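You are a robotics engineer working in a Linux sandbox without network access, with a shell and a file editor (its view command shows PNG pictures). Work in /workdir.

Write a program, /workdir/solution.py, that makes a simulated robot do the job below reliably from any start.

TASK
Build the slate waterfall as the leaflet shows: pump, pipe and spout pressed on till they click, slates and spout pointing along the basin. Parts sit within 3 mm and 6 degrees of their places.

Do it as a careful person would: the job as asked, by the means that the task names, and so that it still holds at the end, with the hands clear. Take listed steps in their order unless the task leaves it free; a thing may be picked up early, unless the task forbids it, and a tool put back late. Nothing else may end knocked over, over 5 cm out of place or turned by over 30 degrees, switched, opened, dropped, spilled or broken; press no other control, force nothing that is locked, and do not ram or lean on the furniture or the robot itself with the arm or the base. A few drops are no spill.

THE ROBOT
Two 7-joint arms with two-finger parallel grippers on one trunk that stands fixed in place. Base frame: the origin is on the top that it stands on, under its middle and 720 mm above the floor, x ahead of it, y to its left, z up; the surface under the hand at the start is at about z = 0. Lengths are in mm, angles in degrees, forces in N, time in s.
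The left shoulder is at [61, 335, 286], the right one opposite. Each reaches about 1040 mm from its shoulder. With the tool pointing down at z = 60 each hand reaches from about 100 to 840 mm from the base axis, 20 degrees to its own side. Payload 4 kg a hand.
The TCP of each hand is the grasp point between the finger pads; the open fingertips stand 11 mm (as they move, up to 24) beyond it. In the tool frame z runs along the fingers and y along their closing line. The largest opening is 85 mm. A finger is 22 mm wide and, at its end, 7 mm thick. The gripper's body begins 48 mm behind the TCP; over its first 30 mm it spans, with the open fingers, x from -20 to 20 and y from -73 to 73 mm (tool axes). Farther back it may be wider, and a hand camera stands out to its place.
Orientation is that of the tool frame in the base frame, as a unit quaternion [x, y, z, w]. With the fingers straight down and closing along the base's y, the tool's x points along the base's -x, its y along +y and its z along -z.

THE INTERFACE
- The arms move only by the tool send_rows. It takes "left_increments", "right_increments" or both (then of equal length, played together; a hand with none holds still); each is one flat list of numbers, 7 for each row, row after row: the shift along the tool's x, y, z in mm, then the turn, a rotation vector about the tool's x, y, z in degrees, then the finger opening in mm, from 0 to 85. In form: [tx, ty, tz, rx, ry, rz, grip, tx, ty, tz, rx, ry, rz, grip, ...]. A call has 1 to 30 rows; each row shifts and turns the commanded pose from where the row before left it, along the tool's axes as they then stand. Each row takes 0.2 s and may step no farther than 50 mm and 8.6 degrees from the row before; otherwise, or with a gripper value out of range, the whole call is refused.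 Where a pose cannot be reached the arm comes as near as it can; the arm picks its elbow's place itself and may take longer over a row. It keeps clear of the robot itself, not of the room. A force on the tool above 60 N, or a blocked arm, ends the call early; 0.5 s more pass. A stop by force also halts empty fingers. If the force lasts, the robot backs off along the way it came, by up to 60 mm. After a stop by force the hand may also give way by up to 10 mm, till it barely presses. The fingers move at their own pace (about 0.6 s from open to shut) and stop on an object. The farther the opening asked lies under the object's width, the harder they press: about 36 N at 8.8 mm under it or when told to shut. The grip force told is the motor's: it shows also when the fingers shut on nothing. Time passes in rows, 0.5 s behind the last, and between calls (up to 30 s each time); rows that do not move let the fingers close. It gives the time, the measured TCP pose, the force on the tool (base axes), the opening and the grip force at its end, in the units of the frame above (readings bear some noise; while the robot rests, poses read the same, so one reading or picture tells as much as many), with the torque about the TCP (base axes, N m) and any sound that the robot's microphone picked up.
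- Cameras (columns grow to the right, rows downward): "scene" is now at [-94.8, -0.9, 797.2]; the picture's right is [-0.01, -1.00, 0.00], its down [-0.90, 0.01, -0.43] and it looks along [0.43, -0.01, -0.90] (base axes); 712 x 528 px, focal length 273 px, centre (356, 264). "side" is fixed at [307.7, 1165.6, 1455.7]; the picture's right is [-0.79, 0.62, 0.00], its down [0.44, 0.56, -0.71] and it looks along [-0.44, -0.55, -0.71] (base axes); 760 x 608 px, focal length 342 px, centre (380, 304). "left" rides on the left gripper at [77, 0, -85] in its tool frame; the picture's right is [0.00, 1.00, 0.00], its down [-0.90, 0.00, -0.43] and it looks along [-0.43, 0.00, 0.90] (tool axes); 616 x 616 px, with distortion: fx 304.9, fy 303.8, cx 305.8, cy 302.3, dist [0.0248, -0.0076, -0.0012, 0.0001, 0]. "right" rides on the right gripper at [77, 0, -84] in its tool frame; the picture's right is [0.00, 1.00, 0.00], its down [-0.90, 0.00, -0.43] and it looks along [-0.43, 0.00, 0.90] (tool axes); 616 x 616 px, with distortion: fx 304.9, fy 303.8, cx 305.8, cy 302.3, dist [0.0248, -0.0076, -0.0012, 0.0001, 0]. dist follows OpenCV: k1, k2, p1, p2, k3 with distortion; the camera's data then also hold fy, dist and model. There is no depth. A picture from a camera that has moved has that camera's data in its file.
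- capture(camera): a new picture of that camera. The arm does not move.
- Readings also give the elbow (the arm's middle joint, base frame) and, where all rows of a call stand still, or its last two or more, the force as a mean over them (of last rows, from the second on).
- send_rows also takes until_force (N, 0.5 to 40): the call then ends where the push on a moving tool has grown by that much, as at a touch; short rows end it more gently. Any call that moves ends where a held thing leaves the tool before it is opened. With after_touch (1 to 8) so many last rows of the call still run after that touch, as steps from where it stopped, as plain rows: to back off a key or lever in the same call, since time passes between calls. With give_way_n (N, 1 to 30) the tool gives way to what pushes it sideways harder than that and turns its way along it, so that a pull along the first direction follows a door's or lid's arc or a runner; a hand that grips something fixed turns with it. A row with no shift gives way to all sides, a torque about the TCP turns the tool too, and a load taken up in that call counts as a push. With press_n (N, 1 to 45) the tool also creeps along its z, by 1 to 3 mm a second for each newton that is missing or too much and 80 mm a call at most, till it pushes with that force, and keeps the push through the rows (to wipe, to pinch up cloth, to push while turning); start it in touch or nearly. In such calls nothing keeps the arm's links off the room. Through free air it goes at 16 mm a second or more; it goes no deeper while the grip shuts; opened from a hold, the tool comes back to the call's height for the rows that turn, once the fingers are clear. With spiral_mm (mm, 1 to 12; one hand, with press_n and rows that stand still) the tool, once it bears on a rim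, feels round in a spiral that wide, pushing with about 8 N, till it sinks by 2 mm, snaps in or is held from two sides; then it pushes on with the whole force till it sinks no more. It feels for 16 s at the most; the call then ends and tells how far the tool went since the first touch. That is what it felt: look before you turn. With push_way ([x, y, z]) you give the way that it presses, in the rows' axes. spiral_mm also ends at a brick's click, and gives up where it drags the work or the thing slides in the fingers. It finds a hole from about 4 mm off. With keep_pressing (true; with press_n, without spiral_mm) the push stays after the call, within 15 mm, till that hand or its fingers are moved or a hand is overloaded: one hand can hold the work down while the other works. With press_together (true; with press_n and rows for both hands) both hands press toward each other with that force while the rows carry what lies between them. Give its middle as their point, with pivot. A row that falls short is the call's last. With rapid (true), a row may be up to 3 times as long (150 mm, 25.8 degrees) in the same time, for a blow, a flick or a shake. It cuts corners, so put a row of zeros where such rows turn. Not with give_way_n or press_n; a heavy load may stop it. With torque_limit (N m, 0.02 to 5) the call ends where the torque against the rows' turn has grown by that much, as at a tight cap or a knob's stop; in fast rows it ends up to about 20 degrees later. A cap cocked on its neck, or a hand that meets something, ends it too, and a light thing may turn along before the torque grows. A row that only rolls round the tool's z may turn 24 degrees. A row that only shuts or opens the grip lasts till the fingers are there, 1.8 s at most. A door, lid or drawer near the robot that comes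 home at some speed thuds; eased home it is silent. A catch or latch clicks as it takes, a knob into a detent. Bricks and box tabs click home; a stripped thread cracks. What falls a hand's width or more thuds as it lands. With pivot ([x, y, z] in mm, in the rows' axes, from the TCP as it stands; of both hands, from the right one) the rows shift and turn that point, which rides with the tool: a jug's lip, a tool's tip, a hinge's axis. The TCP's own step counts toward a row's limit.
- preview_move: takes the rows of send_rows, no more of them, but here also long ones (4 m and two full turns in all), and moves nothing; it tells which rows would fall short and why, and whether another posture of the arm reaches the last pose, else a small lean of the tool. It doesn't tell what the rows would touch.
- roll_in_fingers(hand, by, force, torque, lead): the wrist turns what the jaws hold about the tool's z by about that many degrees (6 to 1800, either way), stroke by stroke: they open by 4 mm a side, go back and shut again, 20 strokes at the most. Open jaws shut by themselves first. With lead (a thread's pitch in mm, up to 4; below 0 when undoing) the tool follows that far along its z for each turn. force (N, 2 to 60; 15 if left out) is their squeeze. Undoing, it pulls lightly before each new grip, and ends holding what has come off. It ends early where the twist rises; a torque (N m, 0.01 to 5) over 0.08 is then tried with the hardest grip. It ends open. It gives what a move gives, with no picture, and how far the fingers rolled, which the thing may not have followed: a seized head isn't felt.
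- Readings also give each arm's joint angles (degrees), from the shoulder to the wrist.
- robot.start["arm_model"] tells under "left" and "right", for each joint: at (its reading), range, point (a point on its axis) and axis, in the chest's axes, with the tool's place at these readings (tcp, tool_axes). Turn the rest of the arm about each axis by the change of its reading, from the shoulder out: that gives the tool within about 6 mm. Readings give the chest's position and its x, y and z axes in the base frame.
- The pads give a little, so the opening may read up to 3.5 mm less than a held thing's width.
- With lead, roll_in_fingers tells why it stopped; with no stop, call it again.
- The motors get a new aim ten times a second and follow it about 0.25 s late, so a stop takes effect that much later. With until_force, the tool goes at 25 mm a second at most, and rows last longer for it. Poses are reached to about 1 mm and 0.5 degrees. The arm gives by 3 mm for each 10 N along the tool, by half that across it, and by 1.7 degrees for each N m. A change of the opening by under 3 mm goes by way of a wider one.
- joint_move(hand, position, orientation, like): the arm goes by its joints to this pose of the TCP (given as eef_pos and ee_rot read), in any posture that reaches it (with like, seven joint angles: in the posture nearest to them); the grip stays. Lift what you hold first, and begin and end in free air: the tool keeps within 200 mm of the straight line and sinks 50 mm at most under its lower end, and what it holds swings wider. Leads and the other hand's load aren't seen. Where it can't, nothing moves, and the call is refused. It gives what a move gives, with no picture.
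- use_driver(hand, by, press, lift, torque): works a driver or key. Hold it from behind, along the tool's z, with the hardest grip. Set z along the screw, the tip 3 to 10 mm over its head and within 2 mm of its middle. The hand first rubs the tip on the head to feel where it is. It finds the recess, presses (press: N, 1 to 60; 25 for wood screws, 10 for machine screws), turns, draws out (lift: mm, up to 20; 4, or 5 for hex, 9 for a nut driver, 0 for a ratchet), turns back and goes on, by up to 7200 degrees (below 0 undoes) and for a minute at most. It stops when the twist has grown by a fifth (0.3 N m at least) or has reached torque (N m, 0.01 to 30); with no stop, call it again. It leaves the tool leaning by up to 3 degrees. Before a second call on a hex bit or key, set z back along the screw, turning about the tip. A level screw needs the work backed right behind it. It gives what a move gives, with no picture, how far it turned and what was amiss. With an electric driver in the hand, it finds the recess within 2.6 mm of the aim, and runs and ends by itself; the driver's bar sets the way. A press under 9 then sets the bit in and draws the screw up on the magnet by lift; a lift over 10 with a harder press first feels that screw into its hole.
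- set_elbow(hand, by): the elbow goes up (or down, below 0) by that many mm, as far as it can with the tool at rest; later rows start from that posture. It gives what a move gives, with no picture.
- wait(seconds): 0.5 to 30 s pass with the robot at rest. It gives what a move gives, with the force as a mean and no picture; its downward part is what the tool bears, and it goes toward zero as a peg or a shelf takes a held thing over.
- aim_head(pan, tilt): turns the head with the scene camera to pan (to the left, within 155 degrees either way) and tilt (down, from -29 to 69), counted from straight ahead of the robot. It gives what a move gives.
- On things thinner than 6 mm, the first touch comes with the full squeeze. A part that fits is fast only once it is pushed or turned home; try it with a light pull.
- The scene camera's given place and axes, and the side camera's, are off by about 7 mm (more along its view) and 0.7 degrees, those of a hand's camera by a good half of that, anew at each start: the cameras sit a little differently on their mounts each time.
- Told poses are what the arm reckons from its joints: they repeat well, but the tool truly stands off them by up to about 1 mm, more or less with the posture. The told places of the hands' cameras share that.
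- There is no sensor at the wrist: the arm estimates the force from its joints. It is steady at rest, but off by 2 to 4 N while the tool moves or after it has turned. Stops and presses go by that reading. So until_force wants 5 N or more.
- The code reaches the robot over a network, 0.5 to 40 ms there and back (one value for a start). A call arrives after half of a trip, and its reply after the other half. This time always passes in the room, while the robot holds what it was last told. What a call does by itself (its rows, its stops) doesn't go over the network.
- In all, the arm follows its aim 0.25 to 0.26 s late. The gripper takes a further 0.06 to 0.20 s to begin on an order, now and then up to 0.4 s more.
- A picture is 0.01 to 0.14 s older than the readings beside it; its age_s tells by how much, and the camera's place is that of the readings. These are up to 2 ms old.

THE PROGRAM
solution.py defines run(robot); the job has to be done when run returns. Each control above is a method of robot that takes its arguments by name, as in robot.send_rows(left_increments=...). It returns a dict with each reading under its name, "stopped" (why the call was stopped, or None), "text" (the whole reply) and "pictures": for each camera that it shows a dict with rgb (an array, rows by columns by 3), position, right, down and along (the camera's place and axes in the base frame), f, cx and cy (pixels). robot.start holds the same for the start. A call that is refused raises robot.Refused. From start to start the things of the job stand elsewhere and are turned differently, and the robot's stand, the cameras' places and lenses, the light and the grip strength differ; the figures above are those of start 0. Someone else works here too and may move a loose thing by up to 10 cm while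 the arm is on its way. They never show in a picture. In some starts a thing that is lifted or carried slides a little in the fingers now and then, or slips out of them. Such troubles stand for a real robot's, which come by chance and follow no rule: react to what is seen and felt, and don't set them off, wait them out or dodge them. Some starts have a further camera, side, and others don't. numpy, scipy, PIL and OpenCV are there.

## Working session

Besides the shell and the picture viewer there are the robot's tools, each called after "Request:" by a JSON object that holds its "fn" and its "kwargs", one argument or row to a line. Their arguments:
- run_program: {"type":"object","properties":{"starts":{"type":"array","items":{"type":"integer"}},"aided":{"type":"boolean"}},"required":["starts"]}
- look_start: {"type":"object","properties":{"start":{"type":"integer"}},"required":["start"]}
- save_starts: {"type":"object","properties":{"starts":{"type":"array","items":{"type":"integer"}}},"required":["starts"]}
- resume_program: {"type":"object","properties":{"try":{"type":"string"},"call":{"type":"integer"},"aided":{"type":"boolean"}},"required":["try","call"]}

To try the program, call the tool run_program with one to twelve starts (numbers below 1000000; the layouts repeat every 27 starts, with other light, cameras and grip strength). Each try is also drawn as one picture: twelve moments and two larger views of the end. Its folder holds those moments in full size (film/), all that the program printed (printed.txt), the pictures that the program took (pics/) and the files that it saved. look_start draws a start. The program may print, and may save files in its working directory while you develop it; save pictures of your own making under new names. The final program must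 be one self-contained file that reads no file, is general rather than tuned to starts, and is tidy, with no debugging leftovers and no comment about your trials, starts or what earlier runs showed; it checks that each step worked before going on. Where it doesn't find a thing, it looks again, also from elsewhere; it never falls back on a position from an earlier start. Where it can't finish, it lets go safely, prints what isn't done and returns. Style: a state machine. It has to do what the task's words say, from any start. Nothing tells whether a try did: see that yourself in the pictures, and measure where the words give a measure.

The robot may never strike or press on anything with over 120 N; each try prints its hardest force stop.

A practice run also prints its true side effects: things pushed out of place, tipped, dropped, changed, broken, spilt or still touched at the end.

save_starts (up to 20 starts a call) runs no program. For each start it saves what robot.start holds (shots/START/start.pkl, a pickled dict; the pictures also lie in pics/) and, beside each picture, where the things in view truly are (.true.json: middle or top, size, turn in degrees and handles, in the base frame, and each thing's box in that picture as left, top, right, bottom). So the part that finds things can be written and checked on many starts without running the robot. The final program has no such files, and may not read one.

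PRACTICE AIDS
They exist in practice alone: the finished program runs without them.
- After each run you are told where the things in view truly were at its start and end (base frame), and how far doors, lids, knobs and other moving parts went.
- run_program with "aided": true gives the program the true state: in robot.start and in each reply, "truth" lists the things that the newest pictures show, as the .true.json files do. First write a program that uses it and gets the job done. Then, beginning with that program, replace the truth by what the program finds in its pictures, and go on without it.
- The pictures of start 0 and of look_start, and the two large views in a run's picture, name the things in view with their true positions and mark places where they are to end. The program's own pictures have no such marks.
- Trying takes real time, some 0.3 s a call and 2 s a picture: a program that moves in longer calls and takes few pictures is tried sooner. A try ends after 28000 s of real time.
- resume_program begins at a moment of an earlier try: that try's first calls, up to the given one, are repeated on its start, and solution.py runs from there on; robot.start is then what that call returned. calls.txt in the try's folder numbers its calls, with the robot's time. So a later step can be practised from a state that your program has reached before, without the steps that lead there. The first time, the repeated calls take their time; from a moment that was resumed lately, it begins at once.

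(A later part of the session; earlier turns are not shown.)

Request:
{"fn": "run_program", "kwargs": {
  "starts": [700,701,702,705,706,707,708,709,713,715,716,717],
  "aided": true
}}

```text
start 700: the program ran to its end; ended at 710 s after 395 calls; force stops 0; side effects: none; picture: runs/025_start700/film.png
truly, at the start (base frame, mm): filter block middle [173.0, 105.0, 17.0], turned 172.0 degrees; basin grate middle [402.0, 345.0, 22.0], turned -90.0 degrees; long slate middle [263.0, -205.0, 20.0], turned -90.0 degrees; medium slate middle [347.0, -188.0, 21.0], turned -90.0 degrees; short slate middle [423.0, -137.0, 21.0], turned -75.0 degrees; potted button fern middle [345.0, -281.0, 56.0], turned 31.0 degrees; potted button fern middle [183.0, -141.0, 46.0], turned -2.0 degrees; water pump middle [219.0, 350.0, 30.0], turned -24.0 degrees; riser pipe middle [272.0, 415.0, 75.0], turned -90.0 degrees; brass spout middle [174.0, -14.0, 14.0], turned 153.0 degrees; wooden shirt tray middle [565.0, -25.0, 609.0], turned -90.0 degrees; folded yellow t-shirt middle [566.0, -25.0, 616.0], turned -91.0 degrees; folded yellow t-shirt middle [568.0, -28.0, 637.0], turned -89.0 degrees; waterfall basin middle [347.0, 110.0, 38.0], turned -90.0 degrees; slate waterfall leaflet middle [602.0, -75.0, 133.0], turned -89.0 degrees; slate waterfall board middle [347.0, 25.0, 16.0], turned -90.0 degrees
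truly, at the end (base frame, mm): filter block middle [366.0, 122.0, 35.0], turned 90.0 degrees; basin grate middle [348.0, 109.0, 70.0], turned -90.0 degrees; long slate middle [365.0, 120.0, 91.0], turned -90.0 degrees; medium slate middle [365.0, 137.0, 112.0], turned -90.0 degrees; short slate middle [366.0, 153.0, 134.0], turned -90.0 degrees; potted button fern middle [308.0, 48.0, 83.0], turned 25.0 degrees; potted button fern middle [308.0, 168.0, 83.0], turned 90.0 degrees; water pump middle [365.0, 165.0, 38.0], turned 90.0 degrees; riser pipe middle [365.0, 165.0, 111.0], turned 145.0 degrees; brass spout middle [365.0, 151.0, 177.0], turned -90.0 degrees; plant guide card middle [-76.0, -781.0, 109.0], turned -158.0 degrees; clip jar lid middle [-126.0, -865.0, 159.0], turned to 220.0 degrees (shut 0.0, open 220.0); long tweezers middle [-28.0, -879.0, 165.0], turned -159.0 degrees; planting stick middle [-17.0, -879.0, 159.0], turned -158.0 degrees; crumpled paper towel middle [-58.0, -876.0, 129.0], turned -168.0 degrees; clip jar middle [-40.0, -868.0, 123.0], turned 88.0 degrees
truly, parts that move: dial turns from 0 (shut) to 355 (open) degrees: 0 at the start, 0 to 0 on the way, 0 at the end; clip jar lid turns from 0 (shut) to 220 (open) degrees: 220 at the start, 220 to 220 on the way, 220 at the end; kitchen scale tare button slides from 0 (shut) to 2 (open) mm: -0 at the start, -0 to -0 on the way, -0 at the end; saucers drawer slides from 0 (shut) to 270 (open) mm: 0 at the start, 0 to 0 on the way, 0 at the end
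#395 The waterfall is built.
#395 t=710 pics=129 cpu=117 real=1501

start 701: the program ran to its end; ended at 2457 s after 1076 calls; force stops 0; side effects: none; picture: runs/025_start701/film.png
truly, at the start (base frame, mm): filter block middle [242.0, 347.0, 27.0], turned -6.0 degrees; basin grate middle [402.0, 345.0, 22.0], turned -90.0 degrees; long slate middle [263.0, -205.0, 20.0], turned -90.0 degrees; medium slate middle [347.0, -188.0, 21.0], turned -90.0 degrees; short slate middle [466.0, -92.0, 21.0], turned 89.0 degrees; potted button fern middle [352.0, -437.0, 41.0], turned 47.0 degrees; potted button fern middle [465.0, -350.0, 56.0], turned 9.0 degrees; water pump middle [179.0, 294.0, 20.0], turned -63.0 degrees; riser pipe middle [272.0, 415.0, 75.0], turned -90.0 degrees; brass spout middle [245.0, -416.0, 14.0], turned 126.0 degrees; wooden shirt tray middle [565.0, -25.0, 609.0], turned -90.0 degrees; folded yellow t-shirt middle [566.0, -25.0, 616.0], turned -91.0 degrees; waterfall basin middle [347.0, 110.0, 38.0], turned -90.0 degrees; folded yellow t-shirt middle [568.0, -28.0, 637.0], turned -89.0 degrees; slate waterfall leaflet middle [602.0, -115.0, 133.0], turned -90.0 degrees; slate waterfall board middle [347.0, 25.0, 16.0], turned -90.0 degrees
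truly, at the end (base frame, mm): filter block middle [365.0, 121.0, 35.0], turned 90.0 degrees; basin grate middle [348.0, 109.0, 70.0], turned -90.0 degrees; long slate middle [366.0, 121.0, 91.0], turned -90.0 degrees; medium slate middle [366.0, 138.0, 112.0], turned -90.0 degrees; short slate middle [366.0, 153.0, 134.0], turned -90.0 degrees; potted button fern middle [352.0, -437.0, 41.0], turned 47.0 degrees; potted button fern middle [347.0, -116.0, 56.0], turned 12.0 degrees; water pump middle [365.0, 165.0, 38.0], turned -90.0 degrees; riser pipe middle [365.0, 165.0, 111.0], turned 142.0 degrees; brass spout middle [245.0, -416.0, 14.0], turned 126.0 degrees; plant guide card middle [-75.0, -781.0, 109.0], turned -158.0 degrees; kitchen scale tare button middle [184.0, 615.0, 179.0], slid to -0.0 (shut 0.0, open 2.0); clip jar lid middle [-125.0, -865.0, 159.0], turned to 220.0 degrees (shut 0.0, open 220.0); long tweezers middle [-28.0, -879.0, 165.0], turned -159.0 degrees; planting stick middle [-17.0, -879.0, 159.0], turned -158.0 degrees; crumpled paper towel middle [-57.0, -876.0, 129.0], turned -168.0 degrees
truly, parts that move: dial turns from 0 (shut) to 355 (open) degrees: 0 at the start, 0 to 0 on the way, 0 at the end; clip jar lid turns from 0 (shut) to 220 (open) degrees: 220 at the start, 220 to 220 on the way, 220 at the end; kitchen scale tare button slides from 0 (shut) to 2 (open) mm: -0 at the start, -0 to -0 on the way, -0 at the end; saucers drawer slides from 0 (shut) to 270 (open) mm: 0 at the start, 0 to 0 on the way, 0 at the end; clip jar clip turns from 0 (shut) to 150 (open) degrees: 150 at the start, 150 to 150 on the way, 150 at the end
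#253 PICK: the long slate is no longer where it was
#354 the short slate is not on its seat
#548 LOCATE: the short slate is nowhere to be seen
#818 LOCATE: the short slate is nowhere to be seen
#1075 LOCATE: the short slate is nowhere to be seen
#1076 Not done: short slate, spout, first fern, second fern.
#1076 t=2457 pics=342 cpu=456 real=3965

start 702: the program ran to its end; ended at 958 s after 508 calls; force stops 0; side effects: none; picture: runs/025_start702/film.png
truly, at the start (base frame, mm): filter block middle [170.0, 216.0, 17.0], turned 37.0 degrees; basin grate middle [402.0, 345.0, 22.0], turned -90.0 degrees; long slate middle [165.0, -147.0, 10.0], turned 76.0 degrees; medium slate middle [347.0, -188.0, 21.0], turned -90.0 degrees; short slate middle [452.0, -408.0, 19.0], turned -100.0 degrees; potted button fern middle [382.0, -280.0, 56.0], turned 154.0 degrees; potted button fern middle [277.0, -441.0, 41.0], turned -25.0 degrees; water pump middle [214.0, 379.0, 30.0], turned -105.0 degrees; riser pipe middle [272.0, 415.0, 75.0], turned -90.0 degrees; brass spout middle [440.0, -184.0, 24.0], turned -21.0 degrees; wooden shirt tray middle [565.0, -25.0, 609.0], turned -90.0 degrees; folded yellow t-shirt middle [566.0, -25.0, 616.0], turned -91.0 degrees; waterfall basin middle [347.0, 110.0, 38.0], turned -90.0 degrees; folded yellow t-shirt middle [568.0, -28.0, 637.0], turned -89.0 degrees; slate waterfall board middle [347.0, 25.0, 16.0], turned -90.0 degrees; slate waterfall leaflet middle [602.0, -115.0, 133.0], turned -90.0 degrees
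truly, at the end (base frame, mm): filter block middle [365.0, 122.0, 35.0], turned 90.0 degrees; basin grate middle [347.0, 109.0, 70.0], turned -90.0 degrees; long slate middle [366.0, 121.0, 91.0], turned -90.0 degrees; medium slate middle [365.0, 137.0, 112.0], turned -90.0 degrees; short slate middle [365.0, 153.0, 134.0], turned -90.0 degrees; potted button fern middle [307.0, 168.0, 83.0], turned -90.0 degrees; potted button fern middle [307.0, 48.0, 83.0], turned 94.0 degrees; riser pipe middle [365.0, 165.0, 111.0], turned 145.0 degrees; brass spout middle [365.0, 151.0, 177.0], turned -90.0 degrees; plant guide card middle [-76.0, -781.0, 109.0], turned -158.0 degrees; kitchen scale tare button middle [184.0, 615.0, 179.0], slid to -0.0 (shut 0.0, open 2.0); long tweezers middle [-28.0, -879.0, 165.0], turned -159.0 degrees; planting stick middle [-17.0, -879.0, 159.0], turned -158.0 degrees; crumpled paper towel middle [-58.0, -876.0, 129.0], turned -168.0 degrees; clip jar middle [-40.0, -868.0, 123.0], turned 88.0 degrees; paper napkin middle [-95.0, -808.0, 40.0], its own corners [[-15.0, -719.0, 40.0], [-185.0, -727.0, 40.0], [-176.0, -897.0, 40.0], [-6.0, -888.0, 40.0]], 100% lying open
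truly, parts that move: dial turns from 0 (shut) to 355 (open) degrees: 0 at the start, 0 to 0 on the way, 0 at the end; saucers drawer slides from 0 (shut) to 270 (open) mm: 0 at the start, 0 to 0 on the way, 0 at the end; clip jar clip turns from 0 (shut) to 150 (open) degrees: 150 at the start, 150 to 150 on the way, 150 at the end; kitchen scale tare button slides from 0 (shut) to 2 (open) mm: -0 at the start, -0 to -0 on the way, -0 at the end; clip jar lid turns from 0 (shut) to 220 (open) degrees: 220 at the start, 220 to 220 on the way, 220 at the end
#97 PICK: the pump slipped out of the fingers
#508 The waterfall is built.
#508 t=958 pics=153 cpu=140 real=1784

start 705: the program ran to its end; ended at 1299 s after 546 calls; force stops 0; side effects: none; picture: runs/025_start705/film.png
truly, at the start (base frame, mm): filter block middle [209.0, 419.0, 27.0], turned -54.0 degrees; basin grate middle [402.0, 345.0, 22.0], turned -90.0 degrees; long slate middle [263.0, -205.0, 20.0], turned -90.0 degrees; medium slate middle [347.0, -188.0, 21.0], turned -90.0 degrees; short slate middle [430.0, -203.0, 21.0], turned 62.0 degrees; potted button fern middle [340.0, -287.0, 56.0], turned -102.0 degrees; potted button fern middle [429.0, -76.0, 56.0], turned -101.0 degrees; water pump middle [179.0, 308.0, 25.0], turned -16.0 degrees; riser pipe middle [272.0, 415.0, 75.0], turned -90.0 degrees; brass spout middle [385.0, -427.0, 14.0], turned 9.0 degrees; waterfall basin middle [347.0, 110.0, 38.0], turned -90.0 degrees; wooden shirt tray middle [565.0, -25.0, 609.0], turned -90.0 degrees; folded yellow t-shirt middle [566.0, -25.0, 616.0], turned -91.0 degrees; slate waterfall board middle [347.0, 25.0, 16.0], turned -90.0 degrees; folded yellow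 t-shirt middle [568.0, -28.0, 637.0], turned -89.0 degrees; slate waterfall leaflet middle [601.0, -117.0, 133.0], turned -91.0 degrees
truly, at the end (base frame, mm): filter block middle [365.0, 121.0, 35.0], turned -90.0 degrees; basin grate middle [347.0, 109.0, 70.0], turned -90.0 degrees; long slate middle [365.0, 121.0, 91.0], turned -90.0 degrees; medium slate middle [365.0, 137.0, 112.0], turned -90.0 degrees; short slate middle [366.0, 153.0, 134.0], turned -90.0 degrees; potted button fern middle [340.0, -287.0, 56.0], turned -102.0 degrees; potted button fern middle [429.0, -76.0, 56.0], turned -101.0 degrees; riser pipe middle [365.0, 165.0, 111.0], turned -157.0 degrees; brass spout middle [475.0, -438.0, 4.0], turned -159.0 degrees; plant guide card middle [-76.0, -781.0, 109.0], turned -158.0 degrees; planting stick middle [-17.0, -879.0, 159.0], turned -158.0 degrees; crumpled paper towel middle [-58.0, -876.0, 129.0], turned -168.0 degrees; clip jar middle [-40.0, -868.0, 123.0], turned 88.0 degrees; paper napkin middle [-95.0, -808.0, 40.0], its own corners [[-15.0, -719.0, 40.0], [-185.0, -727.0, 40.0], [-176.0, -897.0, 40.0], [-6.0, -888.0, 40.0]], 100% lying open; kitchen scale middle [270.0, 670.0, 169.0], turned -90.0 degrees; plastic beaker middle [-221.0, -844.0, 81.0], turned 180.0 degrees
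truly, parts that move: dial turns from 0 (shut) to 355 (open) degrees: 0 at the start, 0 to 0 on the way, 0 at the end; kitchen scale tare button slides from 0 (shut) to 2 (open) mm: -0 at the start, -0 to -0 on the way, -0 at the end; saucers drawer slides from 0 (shut) to 270 (open) mm: 0 at the start, 0 to 0 on the way, 0 at the end; clip jar lid turns from 0 (shut) to 220 (open) degrees: 220 at the start, 220 to 220 on the way, 220 at the end; clip jar clip turns from 0 (shut) to 150 (open) degrees: 150 at the start, 150 to 150 on the way, 150 at the end
#270 PICK: the long slate is no longer where it was
#388 PICK: the fingers did not get to the spout
#453 PICK: the fingers did not get to the spout
#487 DRAG: the spout is no longer where it was
#504 PICK: the spout is no longer where it was
#514 PICK: the spout is no longer where it was
#524 PICK: the spout is no longer where it was
#534 PICK: the spout is no longer where it was
#544 PICK: the spout is no longer where it was
#546 Not done: spout, first fern, second fern.
#546 t=1298 pics=160 cpu=416 real=2397

start 706: the program ran to its end; ended at 771 s after 425 calls; force stops 0; side effects: none; picture: runs/025_start706/film.png
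truly, at the start (base frame, mm): filter block middle [208.0, 385.0, 27.0], turned -4.0 degrees; basin grate middle [402.0, 345.0, 22.0], turned -90.0 degrees; long slate middle [177.0, -64.0, 10.0], turned -85.0 degrees; medium slate middle [347.0, -188.0, 21.0], turned -90.0 degrees; short slate middle [399.0, -410.0, 19.0], turned 146.0 degrees; potted button fern middle [374.0, -278.0, 56.0], turned -117.0 degrees; potted button fern middle [208.0, -309.0, 56.0], turned 82.0 degrees; water pump middle [173.0, 104.0, 20.0], turned 154.0 degrees; riser pipe middle [272.0, 415.0, 75.0], turned -90.0 degrees; brass spout middle [456.0, -4.0, 24.0], turned -101.0 degrees; wooden shirt tray middle [565.0, -25.0, 609.0], turned -90.0 degrees; folded yellow t-shirt middle [566.0, -25.0, 616.0], turned -91.0 degrees; waterfall basin middle [347.0, 110.0, 38.0], turned -90.0 degrees; folded yellow t-shirt middle [568.0, -28.0, 637.0], turned -89.0 degrees; slate waterfall leaflet middle [602.0, -115.0, 133.0], turned -90.0 degrees; slate waterfall board middle [347.0, 25.0, 16.0], turned -90.0 degrees
truly, at the end (base frame, mm): basin grate middle [348.0, 110.0, 70.0], turned -90.0 degrees; long slate middle [365.0, 121.0, 91.0], turned -90.0 degrees; medium slate middle [365.0, 138.0, 112.0], turned -90.0 degrees; short slate middle [366.0, 153.0, 134.0], turned -90.0 degrees; potted button fern middle [308.0, 49.0, 83.0], turned -94.0 degrees; potted button fern middle [308.0, 169.0, 83.0], turned -73.0 degrees; water pump middle [365.0, 165.0, 38.0], turned 90.0 degrees; riser pipe middle [365.0, 165.0, 111.0], turned 141.0 degrees; brass spout middle [365.0, 151.0, 177.0], turned -91.0 degrees; plant guide card middle [-76.0, -781.0, 109.0], turned -158.0 degrees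; planting stick middle [-17.0, -879.0, 159.0], turned -158.0 degrees; crumpled paper towel middle [-58.0, -876.0, 129.0], turned -168.0 degrees; clip jar middle [-40.0, -868.0, 123.0], turned 88.0 degrees; paper napkin middle [-95.0, -808.0, 40.0], its own corners [[-15.0, -719.0, 40.0], [-185.0, -727.0, 40.0], [-176.0, -897.0, 40.0], [-6.0, -888.0, 40.0]], 100% lying open; kitchen scale middle [270.0, 670.0, 169.0], turned -90.0 degrees; plastic beaker middle [-221.0, -844.0, 81.0], turned 180.0 degrees
truly, parts that move: dial turns from 0 (shut) to 355 (open) degrees: 0 at the start, 0 to 0 on the way, 0 at the end; clip jar lid turns from 0 (shut) to 220 (open) degrees: 220 at the start, 220 to 220 on the way, 220 at the end; kitchen scale tare button slides from 0 (shut) to 2 (open) mm: -0 at the start, -0 to -0 on the way, -0 at the end; saucers drawer slides from 0 (shut) to 270 (open) mm: 0 at the start, 0 to 0 on the way, 0 at the end; clip jar clip turns from 0 (shut) to 150 (open) degrees: 150 at the start, 150 to 150 on the way, 150 at the end
#425 The waterfall is built.
#425 t=771 pics=134 cpu=123 real=1592

start 707: the program ran to its end; ended at 903 s after 476 calls; force stops 0; side effects: none; picture: runs/025_start707/film.png
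truly, at the start (base frame, mm): filter block middle [460.0, 175.0, 27.0], turned 156.0 degrees; basin grate middle [402.0, 345.0, 22.0], turned -90.0 degrees; long slate middle [263.0, -205.0, 20.0], turned -90.0 degrees; medium slate middle [165.0, -134.0, 11.0], turned -76.0 degrees; short slate middle [412.0, -159.0, 21.0], turned -81.0 degrees; potted button fern middle [262.0, -417.0, 46.0], turned 114.0 degrees; potted button fern middle [434.0, -374.0, 56.0], turned -85.0 degrees; water pump middle [163.0, 276.0, 20.0], turned -70.0 degrees; riser pipe middle [272.0, 415.0, 75.0], turned -90.0 degrees; brass spout middle [462.0, -314.0, 24.0], turned 20.0 degrees; wooden shirt tray middle [565.0, -25.0, 609.0], turned -90.0 degrees; folded yellow t-shirt middle [566.0, -25.0, 616.0], turned -91.0 degrees; waterfall basin middle [347.0, 110.0, 38.0], turned -90.0 degrees; folded yellow t-shirt middle [568.0, -28.0, 637.0], turned -89.0 degrees; slate waterfall leaflet middle [602.0, -115.0, 133.0], turned -90.0 degrees; slate waterfall board middle [347.0, 25.0, 16.0], turned -90.0 degrees
truly, at the end (base frame, mm): basin grate middle [347.0, 109.0, 70.0], turned -90.0 degrees; long slate middle [366.0, 121.0, 91.0], turned -90.0 degrees; medium slate middle [366.0, 137.0, 112.0], turned -90.0 degrees; short slate middle [365.0, 153.0, 134.0], turned -90.0 degrees; potted button fern middle [307.0, 169.0, 83.0], turned -21.0 degrees; potted button fern middle [307.0, 48.0, 83.0], turned -47.0 degrees; riser pipe middle [365.0, 165.0, 111.0], turned 141.0 degrees; brass spout middle [365.0, 151.0, 177.0], turned -90.0 degrees; plant guide card middle [-76.0, -781.0, 109.0], turned -158.0 degrees; long tweezers middle [-28.0, -879.0, 165.0], turned -159.0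 degrees; planting stick middle [-17.0, -879.0, 159.0], turned -158.0 degrees; crumpled paper towel middle [-58.0, -876.0, 129.0], turned -168.0 degrees; clip jar middle [-40.0, -868.0, 123.0], turned 88.0 degrees; paper napkin middle [-95.0, -808.0, 40.0], its own corners [[-15.0, -719.0, 40.0], [-185.0, -727.0, 40.0], [-176.0, -897.0, 40.0], [-6.0, -888.0, 40.0]], 100% lying open; kitchen scale middle [270.0, 670.0, 169.0], turned -90.0 degrees; plastic beaker middle [-221.0, -844.0, 81.0], turned 180.0 degrees
truly, parts that move: dial turns from 0 (shut) to 355 (open) degrees: 0 at the start, 0 to 0 on the way, 0 at the end; clip jar lid turns from 0 (shut) to 220 (open) degrees: 220 at the start, 220 to 220 on the way, 220 at the end; saucers drawer slides from 0 (shut) to 270 (open) mm: 0 at the start, 0 to 0 on the way, 0 at the end; kitchen scale tare button slides from 0 (shut) to 2 (open) mm: -0 at the start, -0 to -0 on the way, -0 at the end
#73 PICK: the pump slipped out of the fingers
#368 the spout is not on its seat
#476 The waterfall is built.
#476 t=903 pics=144 cpu=132 real=1664

start 708: the program ran to its end; ended at 1330 s after 544 calls; force stops 0; side effects: none; picture: runs/025_start708/film.png
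truly, at the start (base frame, mm): filter block middle [166.0, 232.0, 17.0], turned -173.0 degrees; basin grate middle [402.0, 345.0, 22.0], turned -90.0 degrees; long slate middle [263.0, -205.0, 20.0], turned -90.0 degrees; medium slate middle [415.0, -216.0, 21.0], turned 59.0 degrees; short slate middle [167.0, 15.0, 11.0], turned 60.0 degrees; potted button fern middle [184.0, -76.0, 46.0], turned 65.0 degrees; potted button fern middle [190.0, -318.0, 46.0], turned -158.0 degrees; water pump middle [178.0, 290.0, 20.0], turned 76.0 degrees; riser pipe middle [272.0, 415.0, 75.0], turned -90.0 degrees; brass spout middle [427.0, -374.0, 24.0], turned 55.0 degrees; wooden shirt tray middle [565.0, -25.0, 609.0], turned -90.0 degrees; folded yellow t-shirt middle [566.0, -25.0, 616.0], turned -91.0 degrees; folded yellow t-shirt middle [568.0, -28.0, 637.0], turned -89.0 degrees; waterfall basin middle [347.0, 110.0, 38.0], turned -90.0 degrees; slate waterfall leaflet middle [601.0, -160.0, 133.0], turned -90.0 degrees; slate waterfall board middle [347.0, 25.0, 16.0], turned -90.0 degrees
truly, at the end (base frame, mm): filter block middle [366.0, 121.0, 35.0], turned -90.0 degrees; basin grate middle [348.0, 108.0, 70.0], turned -90.0 degrees; long slate middle [366.0, 120.0, 91.0], turned -90.0 degrees; medium slate middle [366.0, 137.0, 112.0], turned -90.0 degrees; short slate middle [366.0, 151.0, 134.0], turned -90.0 degrees; potted button fern middle [184.0, -76.0, 46.0], turned 65.0 degrees; potted button fern middle [387.0, 344.0, 56.0], turned -108.0 degrees; water pump middle [365.0, 164.0, 38.0], turned -90.0 degrees; riser pipe middle [365.0, 164.0, 111.0], turned 145.0 degrees; brass spout middle [314.0, -269.0, 24.0], turned -117.0 degrees; plant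 guide card middle [-76.0, -781.0, 109.0], turned -158.0 degrees; clip jar lid middle [-126.0, -865.0, 159.0], turned to 220.0 degrees (shut 0.0, open 220.0); long tweezers middle [-28.0, -879.0, 165.0], turned -159.0 degrees; planting stick middle [-17.0, -879.0, 159.0], turned -158.0 degrees; crumpled paper towel middle [-58.0, -876.0, 129.0], turned -168.0 degrees; clip jar middle [-40.0, -868.0, 123.0], turned 88.0 degrees
truly, parts that move: dial turns from 0 (shut) to 355 (open) degrees: 0 at the start, 0 to 0 on the way, 0 at the end; clip jar lid turns from 0 (shut) to 220 (open) degrees: 220 at the start, 220 to 220 on the way, 220 at the end; saucers drawer slides from 0 (shut) to 270 (open) mm: 0 at the start, 0 to 0 on the way, 0 at the end; kitchen scale tare button slides from 0 (shut) to 2 (open) mm: -0 at the start, -0 to -0 on the way, -0 at the end; clip jar clip turns from 0 (shut) to 150 (open) degrees: 150 at the start, 150 to 150 on the way, 150 at the end
#367 CARRY: the spout slipped out of the fingers
#404 PICK: the fingers did not get to the spout
#421 PICK: the fingers did not get to the spout
#434 PICK: the fingers did not get to the spout
#452 PICK: the fingers did not get to the spout
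#470 PICK: the fingers did not get to the spout
#484 PICK: the fingers did not get to the spout
#497 PICK: the fingers did not get to the spout
#539 PICK: the fingers did not get to the spout
#544 Not done: spout, first fern, second fern.
#544 t=1330 pics=150 cpu=508 real=2409

start 709: the program ran to its end; ended at 1047 s after 553 calls; force stops 0; side effects: none; picture: runs/025_start709/film.png
truly, at the start (base frame, mm): filter block middle [175.0, 93.0, 12.0], turned -144.0 degrees; basin grate middle [402.0, 345.0, 22.0], turned -90.0 degrees; long slate middle [198.0, -298.0, 19.0], turned 169.0 degrees; medium slate middle [347.0, -188.0, 21.0], turned -90.0 degrees; short slate middle [431.0, -172.0, 21.0], turned -90.0 degrees; potted button fern middle [424.0, -97.0, 56.0], turned 20.0 degrees; potted button fern middle [322.0, -440.0, 42.0], turned 75.0 degrees; water pump middle [183.0, 358.0, 25.0], turned 64.0 degrees; riser pipe middle [272.0, 415.0, 75.0], turned -90.0 degrees; brass spout middle [437.0, -315.0, 24.0], turned -23.0 degrees; wooden shirt tray middle [565.0, -25.0, 609.0], turned -90.0 degrees; waterfall basin middle [347.0, 110.0, 38.0], turned -90.0 degrees; folded yellow t-shirt middle [566.0, -25.0, 616.0], turned -91.0 degrees; folded yellow t-shirt middle [568.0, -28.0, 637.0], turned -89.0 degrees; slate waterfall board middle [347.0, 25.0, 16.0], turned -90.0 degrees; slate waterfall leaflet middle [602.0, -115.0, 133.0], turned -90.0 degrees
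truly, at the end (base frame, mm): filter block middle [366.0, 122.0, 35.0], turned -90.0 degrees; basin grate middle [347.0, 109.0, 70.0], turned -90.0 degrees; long slate middle [365.0, 120.0, 91.0], turned -90.0 degrees; medium slate middle [365.0, 138.0, 112.0], turned -90.0 degrees; short slate middle [365.0, 154.0, 134.0], turned -90.0 degrees; potted button fern middle [308.0, 168.0, 83.0], turned 100.0 degrees; potted button fern middle [308.0, 48.0, 83.0], turned -139.0 degrees; water pump middle [365.0, 165.0, 38.0], turned 90.0 degrees; riser pipe middle [365.0, 165.0, 111.0], turned 143.0 degrees; brass spout middle [365.0, 151.0, 177.0], turned -90.0 degrees; plant guide card middle [-75.0, -781.0, 109.0], turned -158.0 degrees; kitchen scale tare button middle [184.0, 615.0, 179.0], slid to -0.0 (shut 0.0, open 2.0); clip jar lid middle [-125.0, -865.0, 159.0], turned to 220.0 degrees (shut 0.0, open 220.0); planting stick middle [-17.0, -879.0, 159.0], turned -158.0 degrees; crumpled paper towel middle [-57.0, -876.0, 129.0], turned -168.0 degrees; clip jar middle [-39.0, -868.0, 123.0], turned 88.0 degrees
truly, parts that move: dial turns from 0 (shut) to 355 (open) degrees: 0 at the start, 0 to 0 on the way, 0 at the end; clip jar lid turns from 0 (shut) to 220 (open) degrees: 220 at the start, 220 to 220 on the way, 220 at the end; kitchen scale tare button slides from 0 (shut) to 2 (open) mm: -0 at the start, -0 to -0 on the way, -0 at the end; saucers drawer slides from 0 (shut) to 270 (open) mm: 0 at the start, 0 to 0 on the way, 0 at the end; clip jar clip turns from 0 (shut) to 150 (open) degrees: 150 at the start, 150 to 150 on the way, 150 at the end
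#553 The waterfall is built.
#553 t=1047 pics=159 cpu=195 real=1967

start 713: the program ran to its end; ended at 880 s after 453 calls; force stops 0; side effects: none; picture: runs/025_start713/film.png
truly, at the start (base frame, mm): filter block middle [180.0, 363.0, 12.0], turned -28.0 degrees; basin grate middle [402.0, 345.0, 22.0], turned -90.0 degrees; long slate middle [263.0, -205.0, 20.0], turned -90.0 degrees; medium slate middle [216.0, -361.0, 21.0], turned 53.0 degrees; short slate middle [172.0, -143.0, 16.0], turned -171.0 degrees; potted button fern middle [163.0, -211.0, 46.0], turned 35.0 degrees; potted button fern middle [433.0, -390.0, 56.0], turned -124.0 degrees; water pump middle [168.0, 131.0, 20.0], turned -147.0 degrees; riser pipe middle [272.0, 415.0, 75.0], turned -90.0 degrees; brass spout middle [466.0, -73.0, 24.0], turned 80.0 degrees; wooden shirt tray middle [565.0, -25.0, 609.0], turned -90.0 degrees; waterfall basin middle [347.0, 110.0, 38.0], turned -90.0 degrees; folded yellow t-shirt middle [568.0, -28.0, 637.0], turned -89.0 degrees; slate waterfall leaflet middle [602.0, -115.0, 133.0], turned -90.0 degrees; slate waterfall board middle [347.0, 25.0, 16.0], turned -90.0 degrees; yellow t-shirt middle [610.0, 279.0, 32.0], its own corners (two of the hem, then the upper outer ends) [[531.0, 275.0, 1.0], [603.0, 283.0, 1.0], [659.0, 181.0, 1.0], [555.0, 356.0, 1.0]], the middle of its top edge [694.0, 257.0, 5.0], 20% lying open
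truly, at the end (base frame, mm): basin grate middle [347.0, 109.0, 70.0], turned -90.0 degrees; long slate middle [365.0, 121.0, 91.0], turned -90.0 degrees; medium slate middle [366.0, 138.0, 112.0], turned -90.0 degrees; short slate middle [365.0, 154.0, 134.0], turned -90.0 degrees; potted button fern middle [308.0, 47.0, 83.0], turned 72.0 degrees; potted button fern middle [307.0, 168.0, 83.0], turned 56.0 degrees; water pump middle [365.0, 165.0, 38.0], turned -90.0 degrees; riser pipe middle [365.0, 165.0, 111.0], turned 143.0 degrees; brass spout middle [365.0, 151.0, 177.0], turned -89.0 degrees; plant guide card middle [-76.0, -781.0, 109.0], turned -158.0 degrees; planting stick middle [-17.0, -879.0, 159.0], turned -158.0 degrees; clip jar middle [-40.0, -868.0, 123.0], turned 88.0 degrees; paper napkin middle [-95.0, -808.0, 40.0], its own corners [[-15.0, -719.0, 40.0], [-185.0, -727.0, 40.0], [-176.0, -897.0, 40.0], [-6.0, -888.0, 40.0]], 100% lying open; kitchen scale middle [270.0, 670.0, 169.0], turned -90.0 degrees; saucers drawer middle [205.0, 759.0, 15.0], slid to 0.0 (shut 0.0, open 270.0); plastic beaker middle [221.0, -834.0, 81.0], turned 180.0 degrees
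truly, parts that move: dial turns from 0 (shut) to 355 (open) degrees: 0 at the start, 0 to 0 on the way, 0 at the end; clip jar lid turns from 0 (shut) to 220 (open) degrees: 220 at the start, 220 to 220 on the way, 220 at the end; kitchen scale tare button slides from 0 (shut) to 2 (open) mm: -0 at the start, -0 to -0 on the way, -0 at the end; saucers drawer slides from 0 (shut) to 270 (open) mm: 0 at the start, 0 to 0 on the way, 0 at the end; clip jar clip turns from 0 (shut) to 150 (open) degrees: 150 at the start, 150 to 150 on the way, 150 at the end
#453 The waterfall is built.
#453 t=880 pics=134 cpu=197 real=1684

start 715: the program ran to its end; ended at 732 s after 413 calls; force stops 0; side effects: none; picture: runs/025_start715/film.png
truly, at the start (base frame, mm): filter block middle [235.0, 362.0, 27.0], turned 6.0 degrees; basin grate middle [402.0, 345.0, 22.0], turned -90.0 degrees; long slate middle [263.0, -205.0, 20.0], turned -90.0 degrees; medium slate middle [347.0, -188.0, 21.0], turned -90.0 degrees; short slate middle [171.0, -226.0, 11.0], turned -127.0 degrees; potted button fern middle [318.0, -415.0, 46.0], turned -44.0 degrees; potted button fern middle [447.0, -184.0, 56.0], turned -46.0 degrees; water pump middle [462.0, 173.0, 30.0], turned -154.0 degrees; riser pipe middle [272.0, 415.0, 75.0], turned -90.0 degrees; brass spout middle [462.0, -46.0, 24.0], turned -95.0 degrees; waterfall basin middle [347.0, 110.0, 38.0], turned -90.0 degrees; wooden shirt tray middle [565.0, -25.0, 609.0], turned -90.0 degrees; slate waterfall board middle [347.0, 25.0, 16.0], turned -90.0 degrees; slate waterfall leaflet middle [602.0, -115.0, 133.0], turned -90.0 degrees; folded yellow t-shirt middle [566.0, -25.0, 616.0], turned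 -91.0 degrees; folded yellow t-shirt middle [568.0, -28.0, 637.0], turned -89.0 degrees
truly, at the end (base frame, mm): basin grate middle [348.0, 109.0, 70.0], turned -90.0 degrees; long slate middle [365.0, 120.0, 91.0], turned -90.0 degrees; medium slate middle [365.0, 137.0, 112.0], turned -90.0 degrees; short slate middle [365.0, 153.0, 134.0], turned -90.0 degrees; potted button fern middle [308.0, 168.0, 83.0], turned -176.0 degrees; potted button fern middle [308.0, 48.0, 83.0], turned -29.0 degrees; water pump middle [365.0, 165.0, 38.0], turned 90.0 degrees; riser pipe middle [365.0, 165.0, 111.0], turned 140.0 degrees; brass spout middle [365.0, 151.0, 177.0], turned -90.0 degrees; plant guide card middle [-76.0, -781.0, 109.0], turned -158.0 degrees; clip jar lid middle [-126.0, -865.0, 159.0], turned to 220.0 degrees (shut 0.0, open 220.0); planting stick middle [-17.0, -879.0, 159.0], turned -158.0 degrees; crumpled paper towel middle [-58.0, -876.0, 129.0], turned -168.0 degrees; clip jar middle [-40.0, -868.0, 123.0], turned 88.0 degrees; paper napkin middle [-95.0, -808.0, 40.0], its own corners [[-15.0, -719.0, 40.0], [-185.0, -727.0, 40.0], [-176.0, -897.0, 40.0], [-6.0, -888.0, 40.0]], 100% lying open; kitchen scale middle [270.0, 670.0, 169.0], turned -90.0 degrees
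truly, parts that move: dial turns from 0 (shut) to 355 (open) degrees: 0 at the start, 0 to 0 on the way, 0 at the end; clip jar lid turns from 0 (shut) to 220 (open) degrees: 220 at the start, 220 to 220 on the way, 220 at the end; saucers drawer slides from 0 (shut) to 270 (open) mm: 0 at the start, 0 to 0 on the way, 0 at the end; kitchen scale tare button slides from 0 (shut) to 2 (open) mm: -0 at the start, -0 to -0 on the way, -0 at the end; clip jar clip turns from 0 (shut) to 150 (open) degrees: 150 at the start, 150 to 150 on the way, 150 at the end
#413 The waterfall is built.
#413 t=732 pics=131 cpu=120 real=1462

start 716: the program ran to its end; ended at 879 s after 466 calls; force stops 0; side effects: none; picture: runs/025_start716/film.png
truly, at the start (base frame, mm): filter block middle [186.0, 133.0, 22.0], turned -123.0 degrees; basin grate middle [402.0, 345.0, 22.0], turned -90.0 degrees; long slate middle [263.0, -205.0, 20.0], turned -90.0 degrees; medium slate middle [347.0, -188.0, 21.0], turned -90.0 degrees; short slate middle [178.0, -254.0, 17.0], turned -21.0 degrees; potted button fern middle [177.0, -163.0, 46.0], turned -82.0 degrees; potted button fern middle [453.0, -343.0, 56.0], turned 32.0 degrees; water pump middle [464.0, 89.0, 30.0], turned 73.0 degrees; riser pipe middle [272.0, 415.0, 75.0], turned -90.0 degrees; brass spout middle [277.0, -419.0, 14.0], turned 139.0 degrees; waterfall basin middle [347.0, 110.0, 38.0], turned -90.0 degrees; wooden shirt tray middle [565.0, -25.0, 609.0], turned -90.0 degrees; folded yellow t-shirt middle [566.0, -25.0, 616.0], turned -91.0 degrees; slate waterfall board middle [347.0, 25.0, 16.0], turned -90.0 degrees; folded yellow t-shirt middle [568.0, -28.0, 637.0], turned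 -89.0 degrees; slate waterfall leaflet middle [602.0, -115.0, 133.0], turned -90.0 degrees
truly, at the end (base frame, mm): basin grate middle [348.0, 109.0, 70.0], turned -90.0 degrees; long slate middle [365.0, 121.0, 91.0], turned -90.0 degrees; medium slate middle [365.0, 137.0, 112.0], turned -90.0 degrees; short slate middle [365.0, 154.0, 134.0], turned -90.0 degrees; potted button fern middle [308.0, 48.0, 83.0], turned 21.0 degrees; potted button fern middle [308.0, 168.0, 83.0], turned -96.0 degrees; riser pipe middle [365.0, 165.0, 111.0], turned 140.0 degrees; brass spout middle [365.0, 151.0, 177.0], turned -90.0 degrees; plant guide card middle [-76.0, -781.0, 109.0], turned -158.0 degrees; kitchen scale tare button middle [184.0, 615.0, 179.0], slid to -0.0 (shut 0.0, open 2.0); crumpled paper towel middle [-58.0, -876.0, 129.0], turned -168.0 degrees; clip jar middle [-40.0, -868.0, 123.0], turned 88.0 degrees; paper napkin middle [-95.0, -808.0, 40.0], its own corners [[-15.0, -719.0, 40.0], [-185.0, -727.0, 40.0], [-176.0, -897.0, 40.0], [-6.0, -888.0, 40.0]], 100% lying open; kitchen scale middle [270.0, 670.0, 169.0], turned -90.0 degrees; plastic beaker middle [-221.0, -844.0, 81.0], turned 180.0 degrees; saucers drawer middle [205.0, 759.0, 15.0], slid to 0.0 (shut 0.0, open 270.0)
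truly, parts that move: dial turns from 0 (shut) to 355 (open) degrees: 0 at the start, 0 to 0 on the way, 0 at the end; kitchen scale tare button slides from 0 (shut) to 2 (open) mm: -0 at the start, -0 to -0 on the way, -0 at the end; saucers drawer slides from 0 (shut) to 270 (open) mm: 0 at the start, 0 to 0 on the way, 0 at the end; clip jar clip turns from 0 (shut) to 150 (open) degrees: 150 at the start, 150 to 150 on the way, 150 at the end; clip jar lid turns from 0 (shut) to 220 (open) degrees: 220 at the start, 220 to 220 on the way, 220 at the end
#358 the spout is not on its seat
#466 The waterfall is built.
#466 t=879 pics=142 cpu=131 real=1663

start 717: the program ran to its end; ended at 941 s after 502 calls; force stops 0; side effects: none; picture: runs/025_start717/film.png
truly, at the start (base frame, mm): filter block middle [208.0, 350.0, 27.0], turned 54.0 degrees; basin grate middle [402.0, 345.0, 22.0], turned -90.0 degrees; long slate middle [263.0, -205.0, 20.0], turned -90.0 degrees; medium slate middle [447.0, -146.0, 21.0], turned -96.0 degrees; short slate middle [180.0, -309.0, 17.0], turned -28.0 degrees; potted button fern middle [429.0, -420.0, 46.0], turned 91.0 degrees; potted button fern middle [438.0, -46.0, 56.0], turned 7.0 degrees; water pump middle [214.0, 435.0, 30.0], turned -56.0 degrees; riser pipe middle [272.0, 415.0, 75.0], turned -90.0 degrees; brass spout middle [414.0, -354.0, 24.0], turned 83.0 degrees; wooden shirt tray middle [565.0, -25.0, 609.0], turned -90.0 degrees; folded yellow t-shirt middle [566.0, -25.0, 616.0], turned -91.0 degrees; waterfall basin middle [347.0, 110.0, 38.0], turned -90.0 degrees; folded yellow t-shirt middle [568.0, -28.0, 637.0], turned -89.0 degrees; slate waterfall leaflet middle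 [602.0, -115.0, 133.0], turned -90.0 degrees; slate waterfall board middle [347.0, 25.0, 16.0], turned -90.0 degrees
truly, at the end (base frame, mm): filter block middle [365.0, 121.0, 35.0], turned 90.0 degrees; basin grate middle [348.0, 108.0, 70.0], turned -90.0 degrees; long slate middle [365.0, 120.0, 91.0], turned -90.0 degrees; medium slate middle [366.0, 136.0, 112.0], turned -90.0 degrees; short slate middle [365.0, 152.0, 134.0], turned -90.0 degrees; potted button fern middle [308.0, 47.0, 83.0], turned -161.0 degrees; potted button fern middle [308.0, 167.0, 83.0], turned 71.0 degrees; riser pipe middle [365.0, 164.0, 111.0], turned 156.0 degrees; brass spout middle [364.0, 150.0, 177.0], turned -94.0 degrees; plant guide card middle [-76.0, -781.0, 109.0], turned -158.0 degrees; crumpled paper towel middle [-58.0, -876.0, 129.0], turned -168.0 degrees; clip jar middle [-40.0, -868.0, 123.0], turned 88.0 degrees; paper napkin middle [-95.0, -808.0, 40.0], its own corners [[-15.0, -719.0, 40.0], [-185.0, -727.0, 40.0], [-176.0, -897.0, 40.0], [-6.0, -888.0, 40.0]], 100% lying open; kitchen scale middle [270.0, 670.0, 169.0], turned -90.0 degrees; plastic beaker middle [-221.0, -844.0, 81.0], turned 180.0 degrees; saucers drawer middle [205.0, 759.0, 15.0], slid to 0.0 (shut 0.0, open 270.0)
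truly, parts that move: dial turns from 0 (shut) to 355 (open) degrees: 0 at the start, 0 to 0 on the way, 0 at the end; clip jar lid turns from 0 (shut) to 220 (open) degrees: 220 at the start, 220 to 220 on the way, 220 at the end; kitchen scale tare button slides from 0 (shut) to 2 (open) mm: -0 at the start, -0 to -0 on the way, -0 at the end; saucers drawer slides from 0 (shut) to 270 (open) mm: 0 at the start, 0 to 0 on the way, 0 at the end
#216 PICK: the grate is no longer where it was
#281 CARRY: the long slate slipped out of the fingers
#502 The waterfall is built.
#502 t=942 pics=154 cpu=159 real=1793
```

```bash
cd /workdir; ls; wc -l src/*.py; ls dev; ls -d */ | tail -30
```

```text
dev
dump.py
dump2.py
pics
runs
shots
solution.py
src
start0
    48 src/00_head.py
    86 src/10_geom.py
   119 src/20_shapes.py
   249 src/25_parts.py
   130 src/30_camera.py
   165 src/35_fit.py
   228 src/37_find.py
   160 src/40_kin.py
   295 src/50_arm.py
    88 src/60_plan.py
   262 src/70_cell.py
   147 src/75_planner.py
   459 src/80_machine.py
  2436 total
b1.py
ba.py
build.py
c1.py
c10.py
c2.py
c3.py
c4.py
c5.py
c6.py
c7.py
c8.py
c9.py
col.py
common.py
d1.py
d2.py
d3.py
e1.py
ed.py
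exp3.py
exp4.py
explore2.py
fake.py
fb0.py
g1.py
g2.py
g3.py
g4.py
g5.py
held.py
hreg.py
j1.py
j2.py
j3.py
j4.py
j5.py
j6.py
j7.py
k1.py
k2.py
k3.py
k4.py
k5.py
k6.py
k7.py
layouts.py
mb.py
mc.py
mont.py
mount1.pkl
moved.py
o0.py
o1.py
o2.py
o3.py
p1.py
par.sh
pl.py
pl2.py
q1.py
q2.py
q3.py
q4.py
q5.py
q6.py
q7.py
q8.py
q9.py
r3.sh
replay.py
roll.py
s1.py
s2.py
s3.py
s4.py
slides.sh
sreg.py
t1.py
t2.py
t3.py
t4.py
t5.py
t6.py
tail.py
tp.py
tr.sh
truthpose.py
vreg.py
vsc.py
xlib.py
dev/
pics/
runs/
shots/
src/
start0/
```

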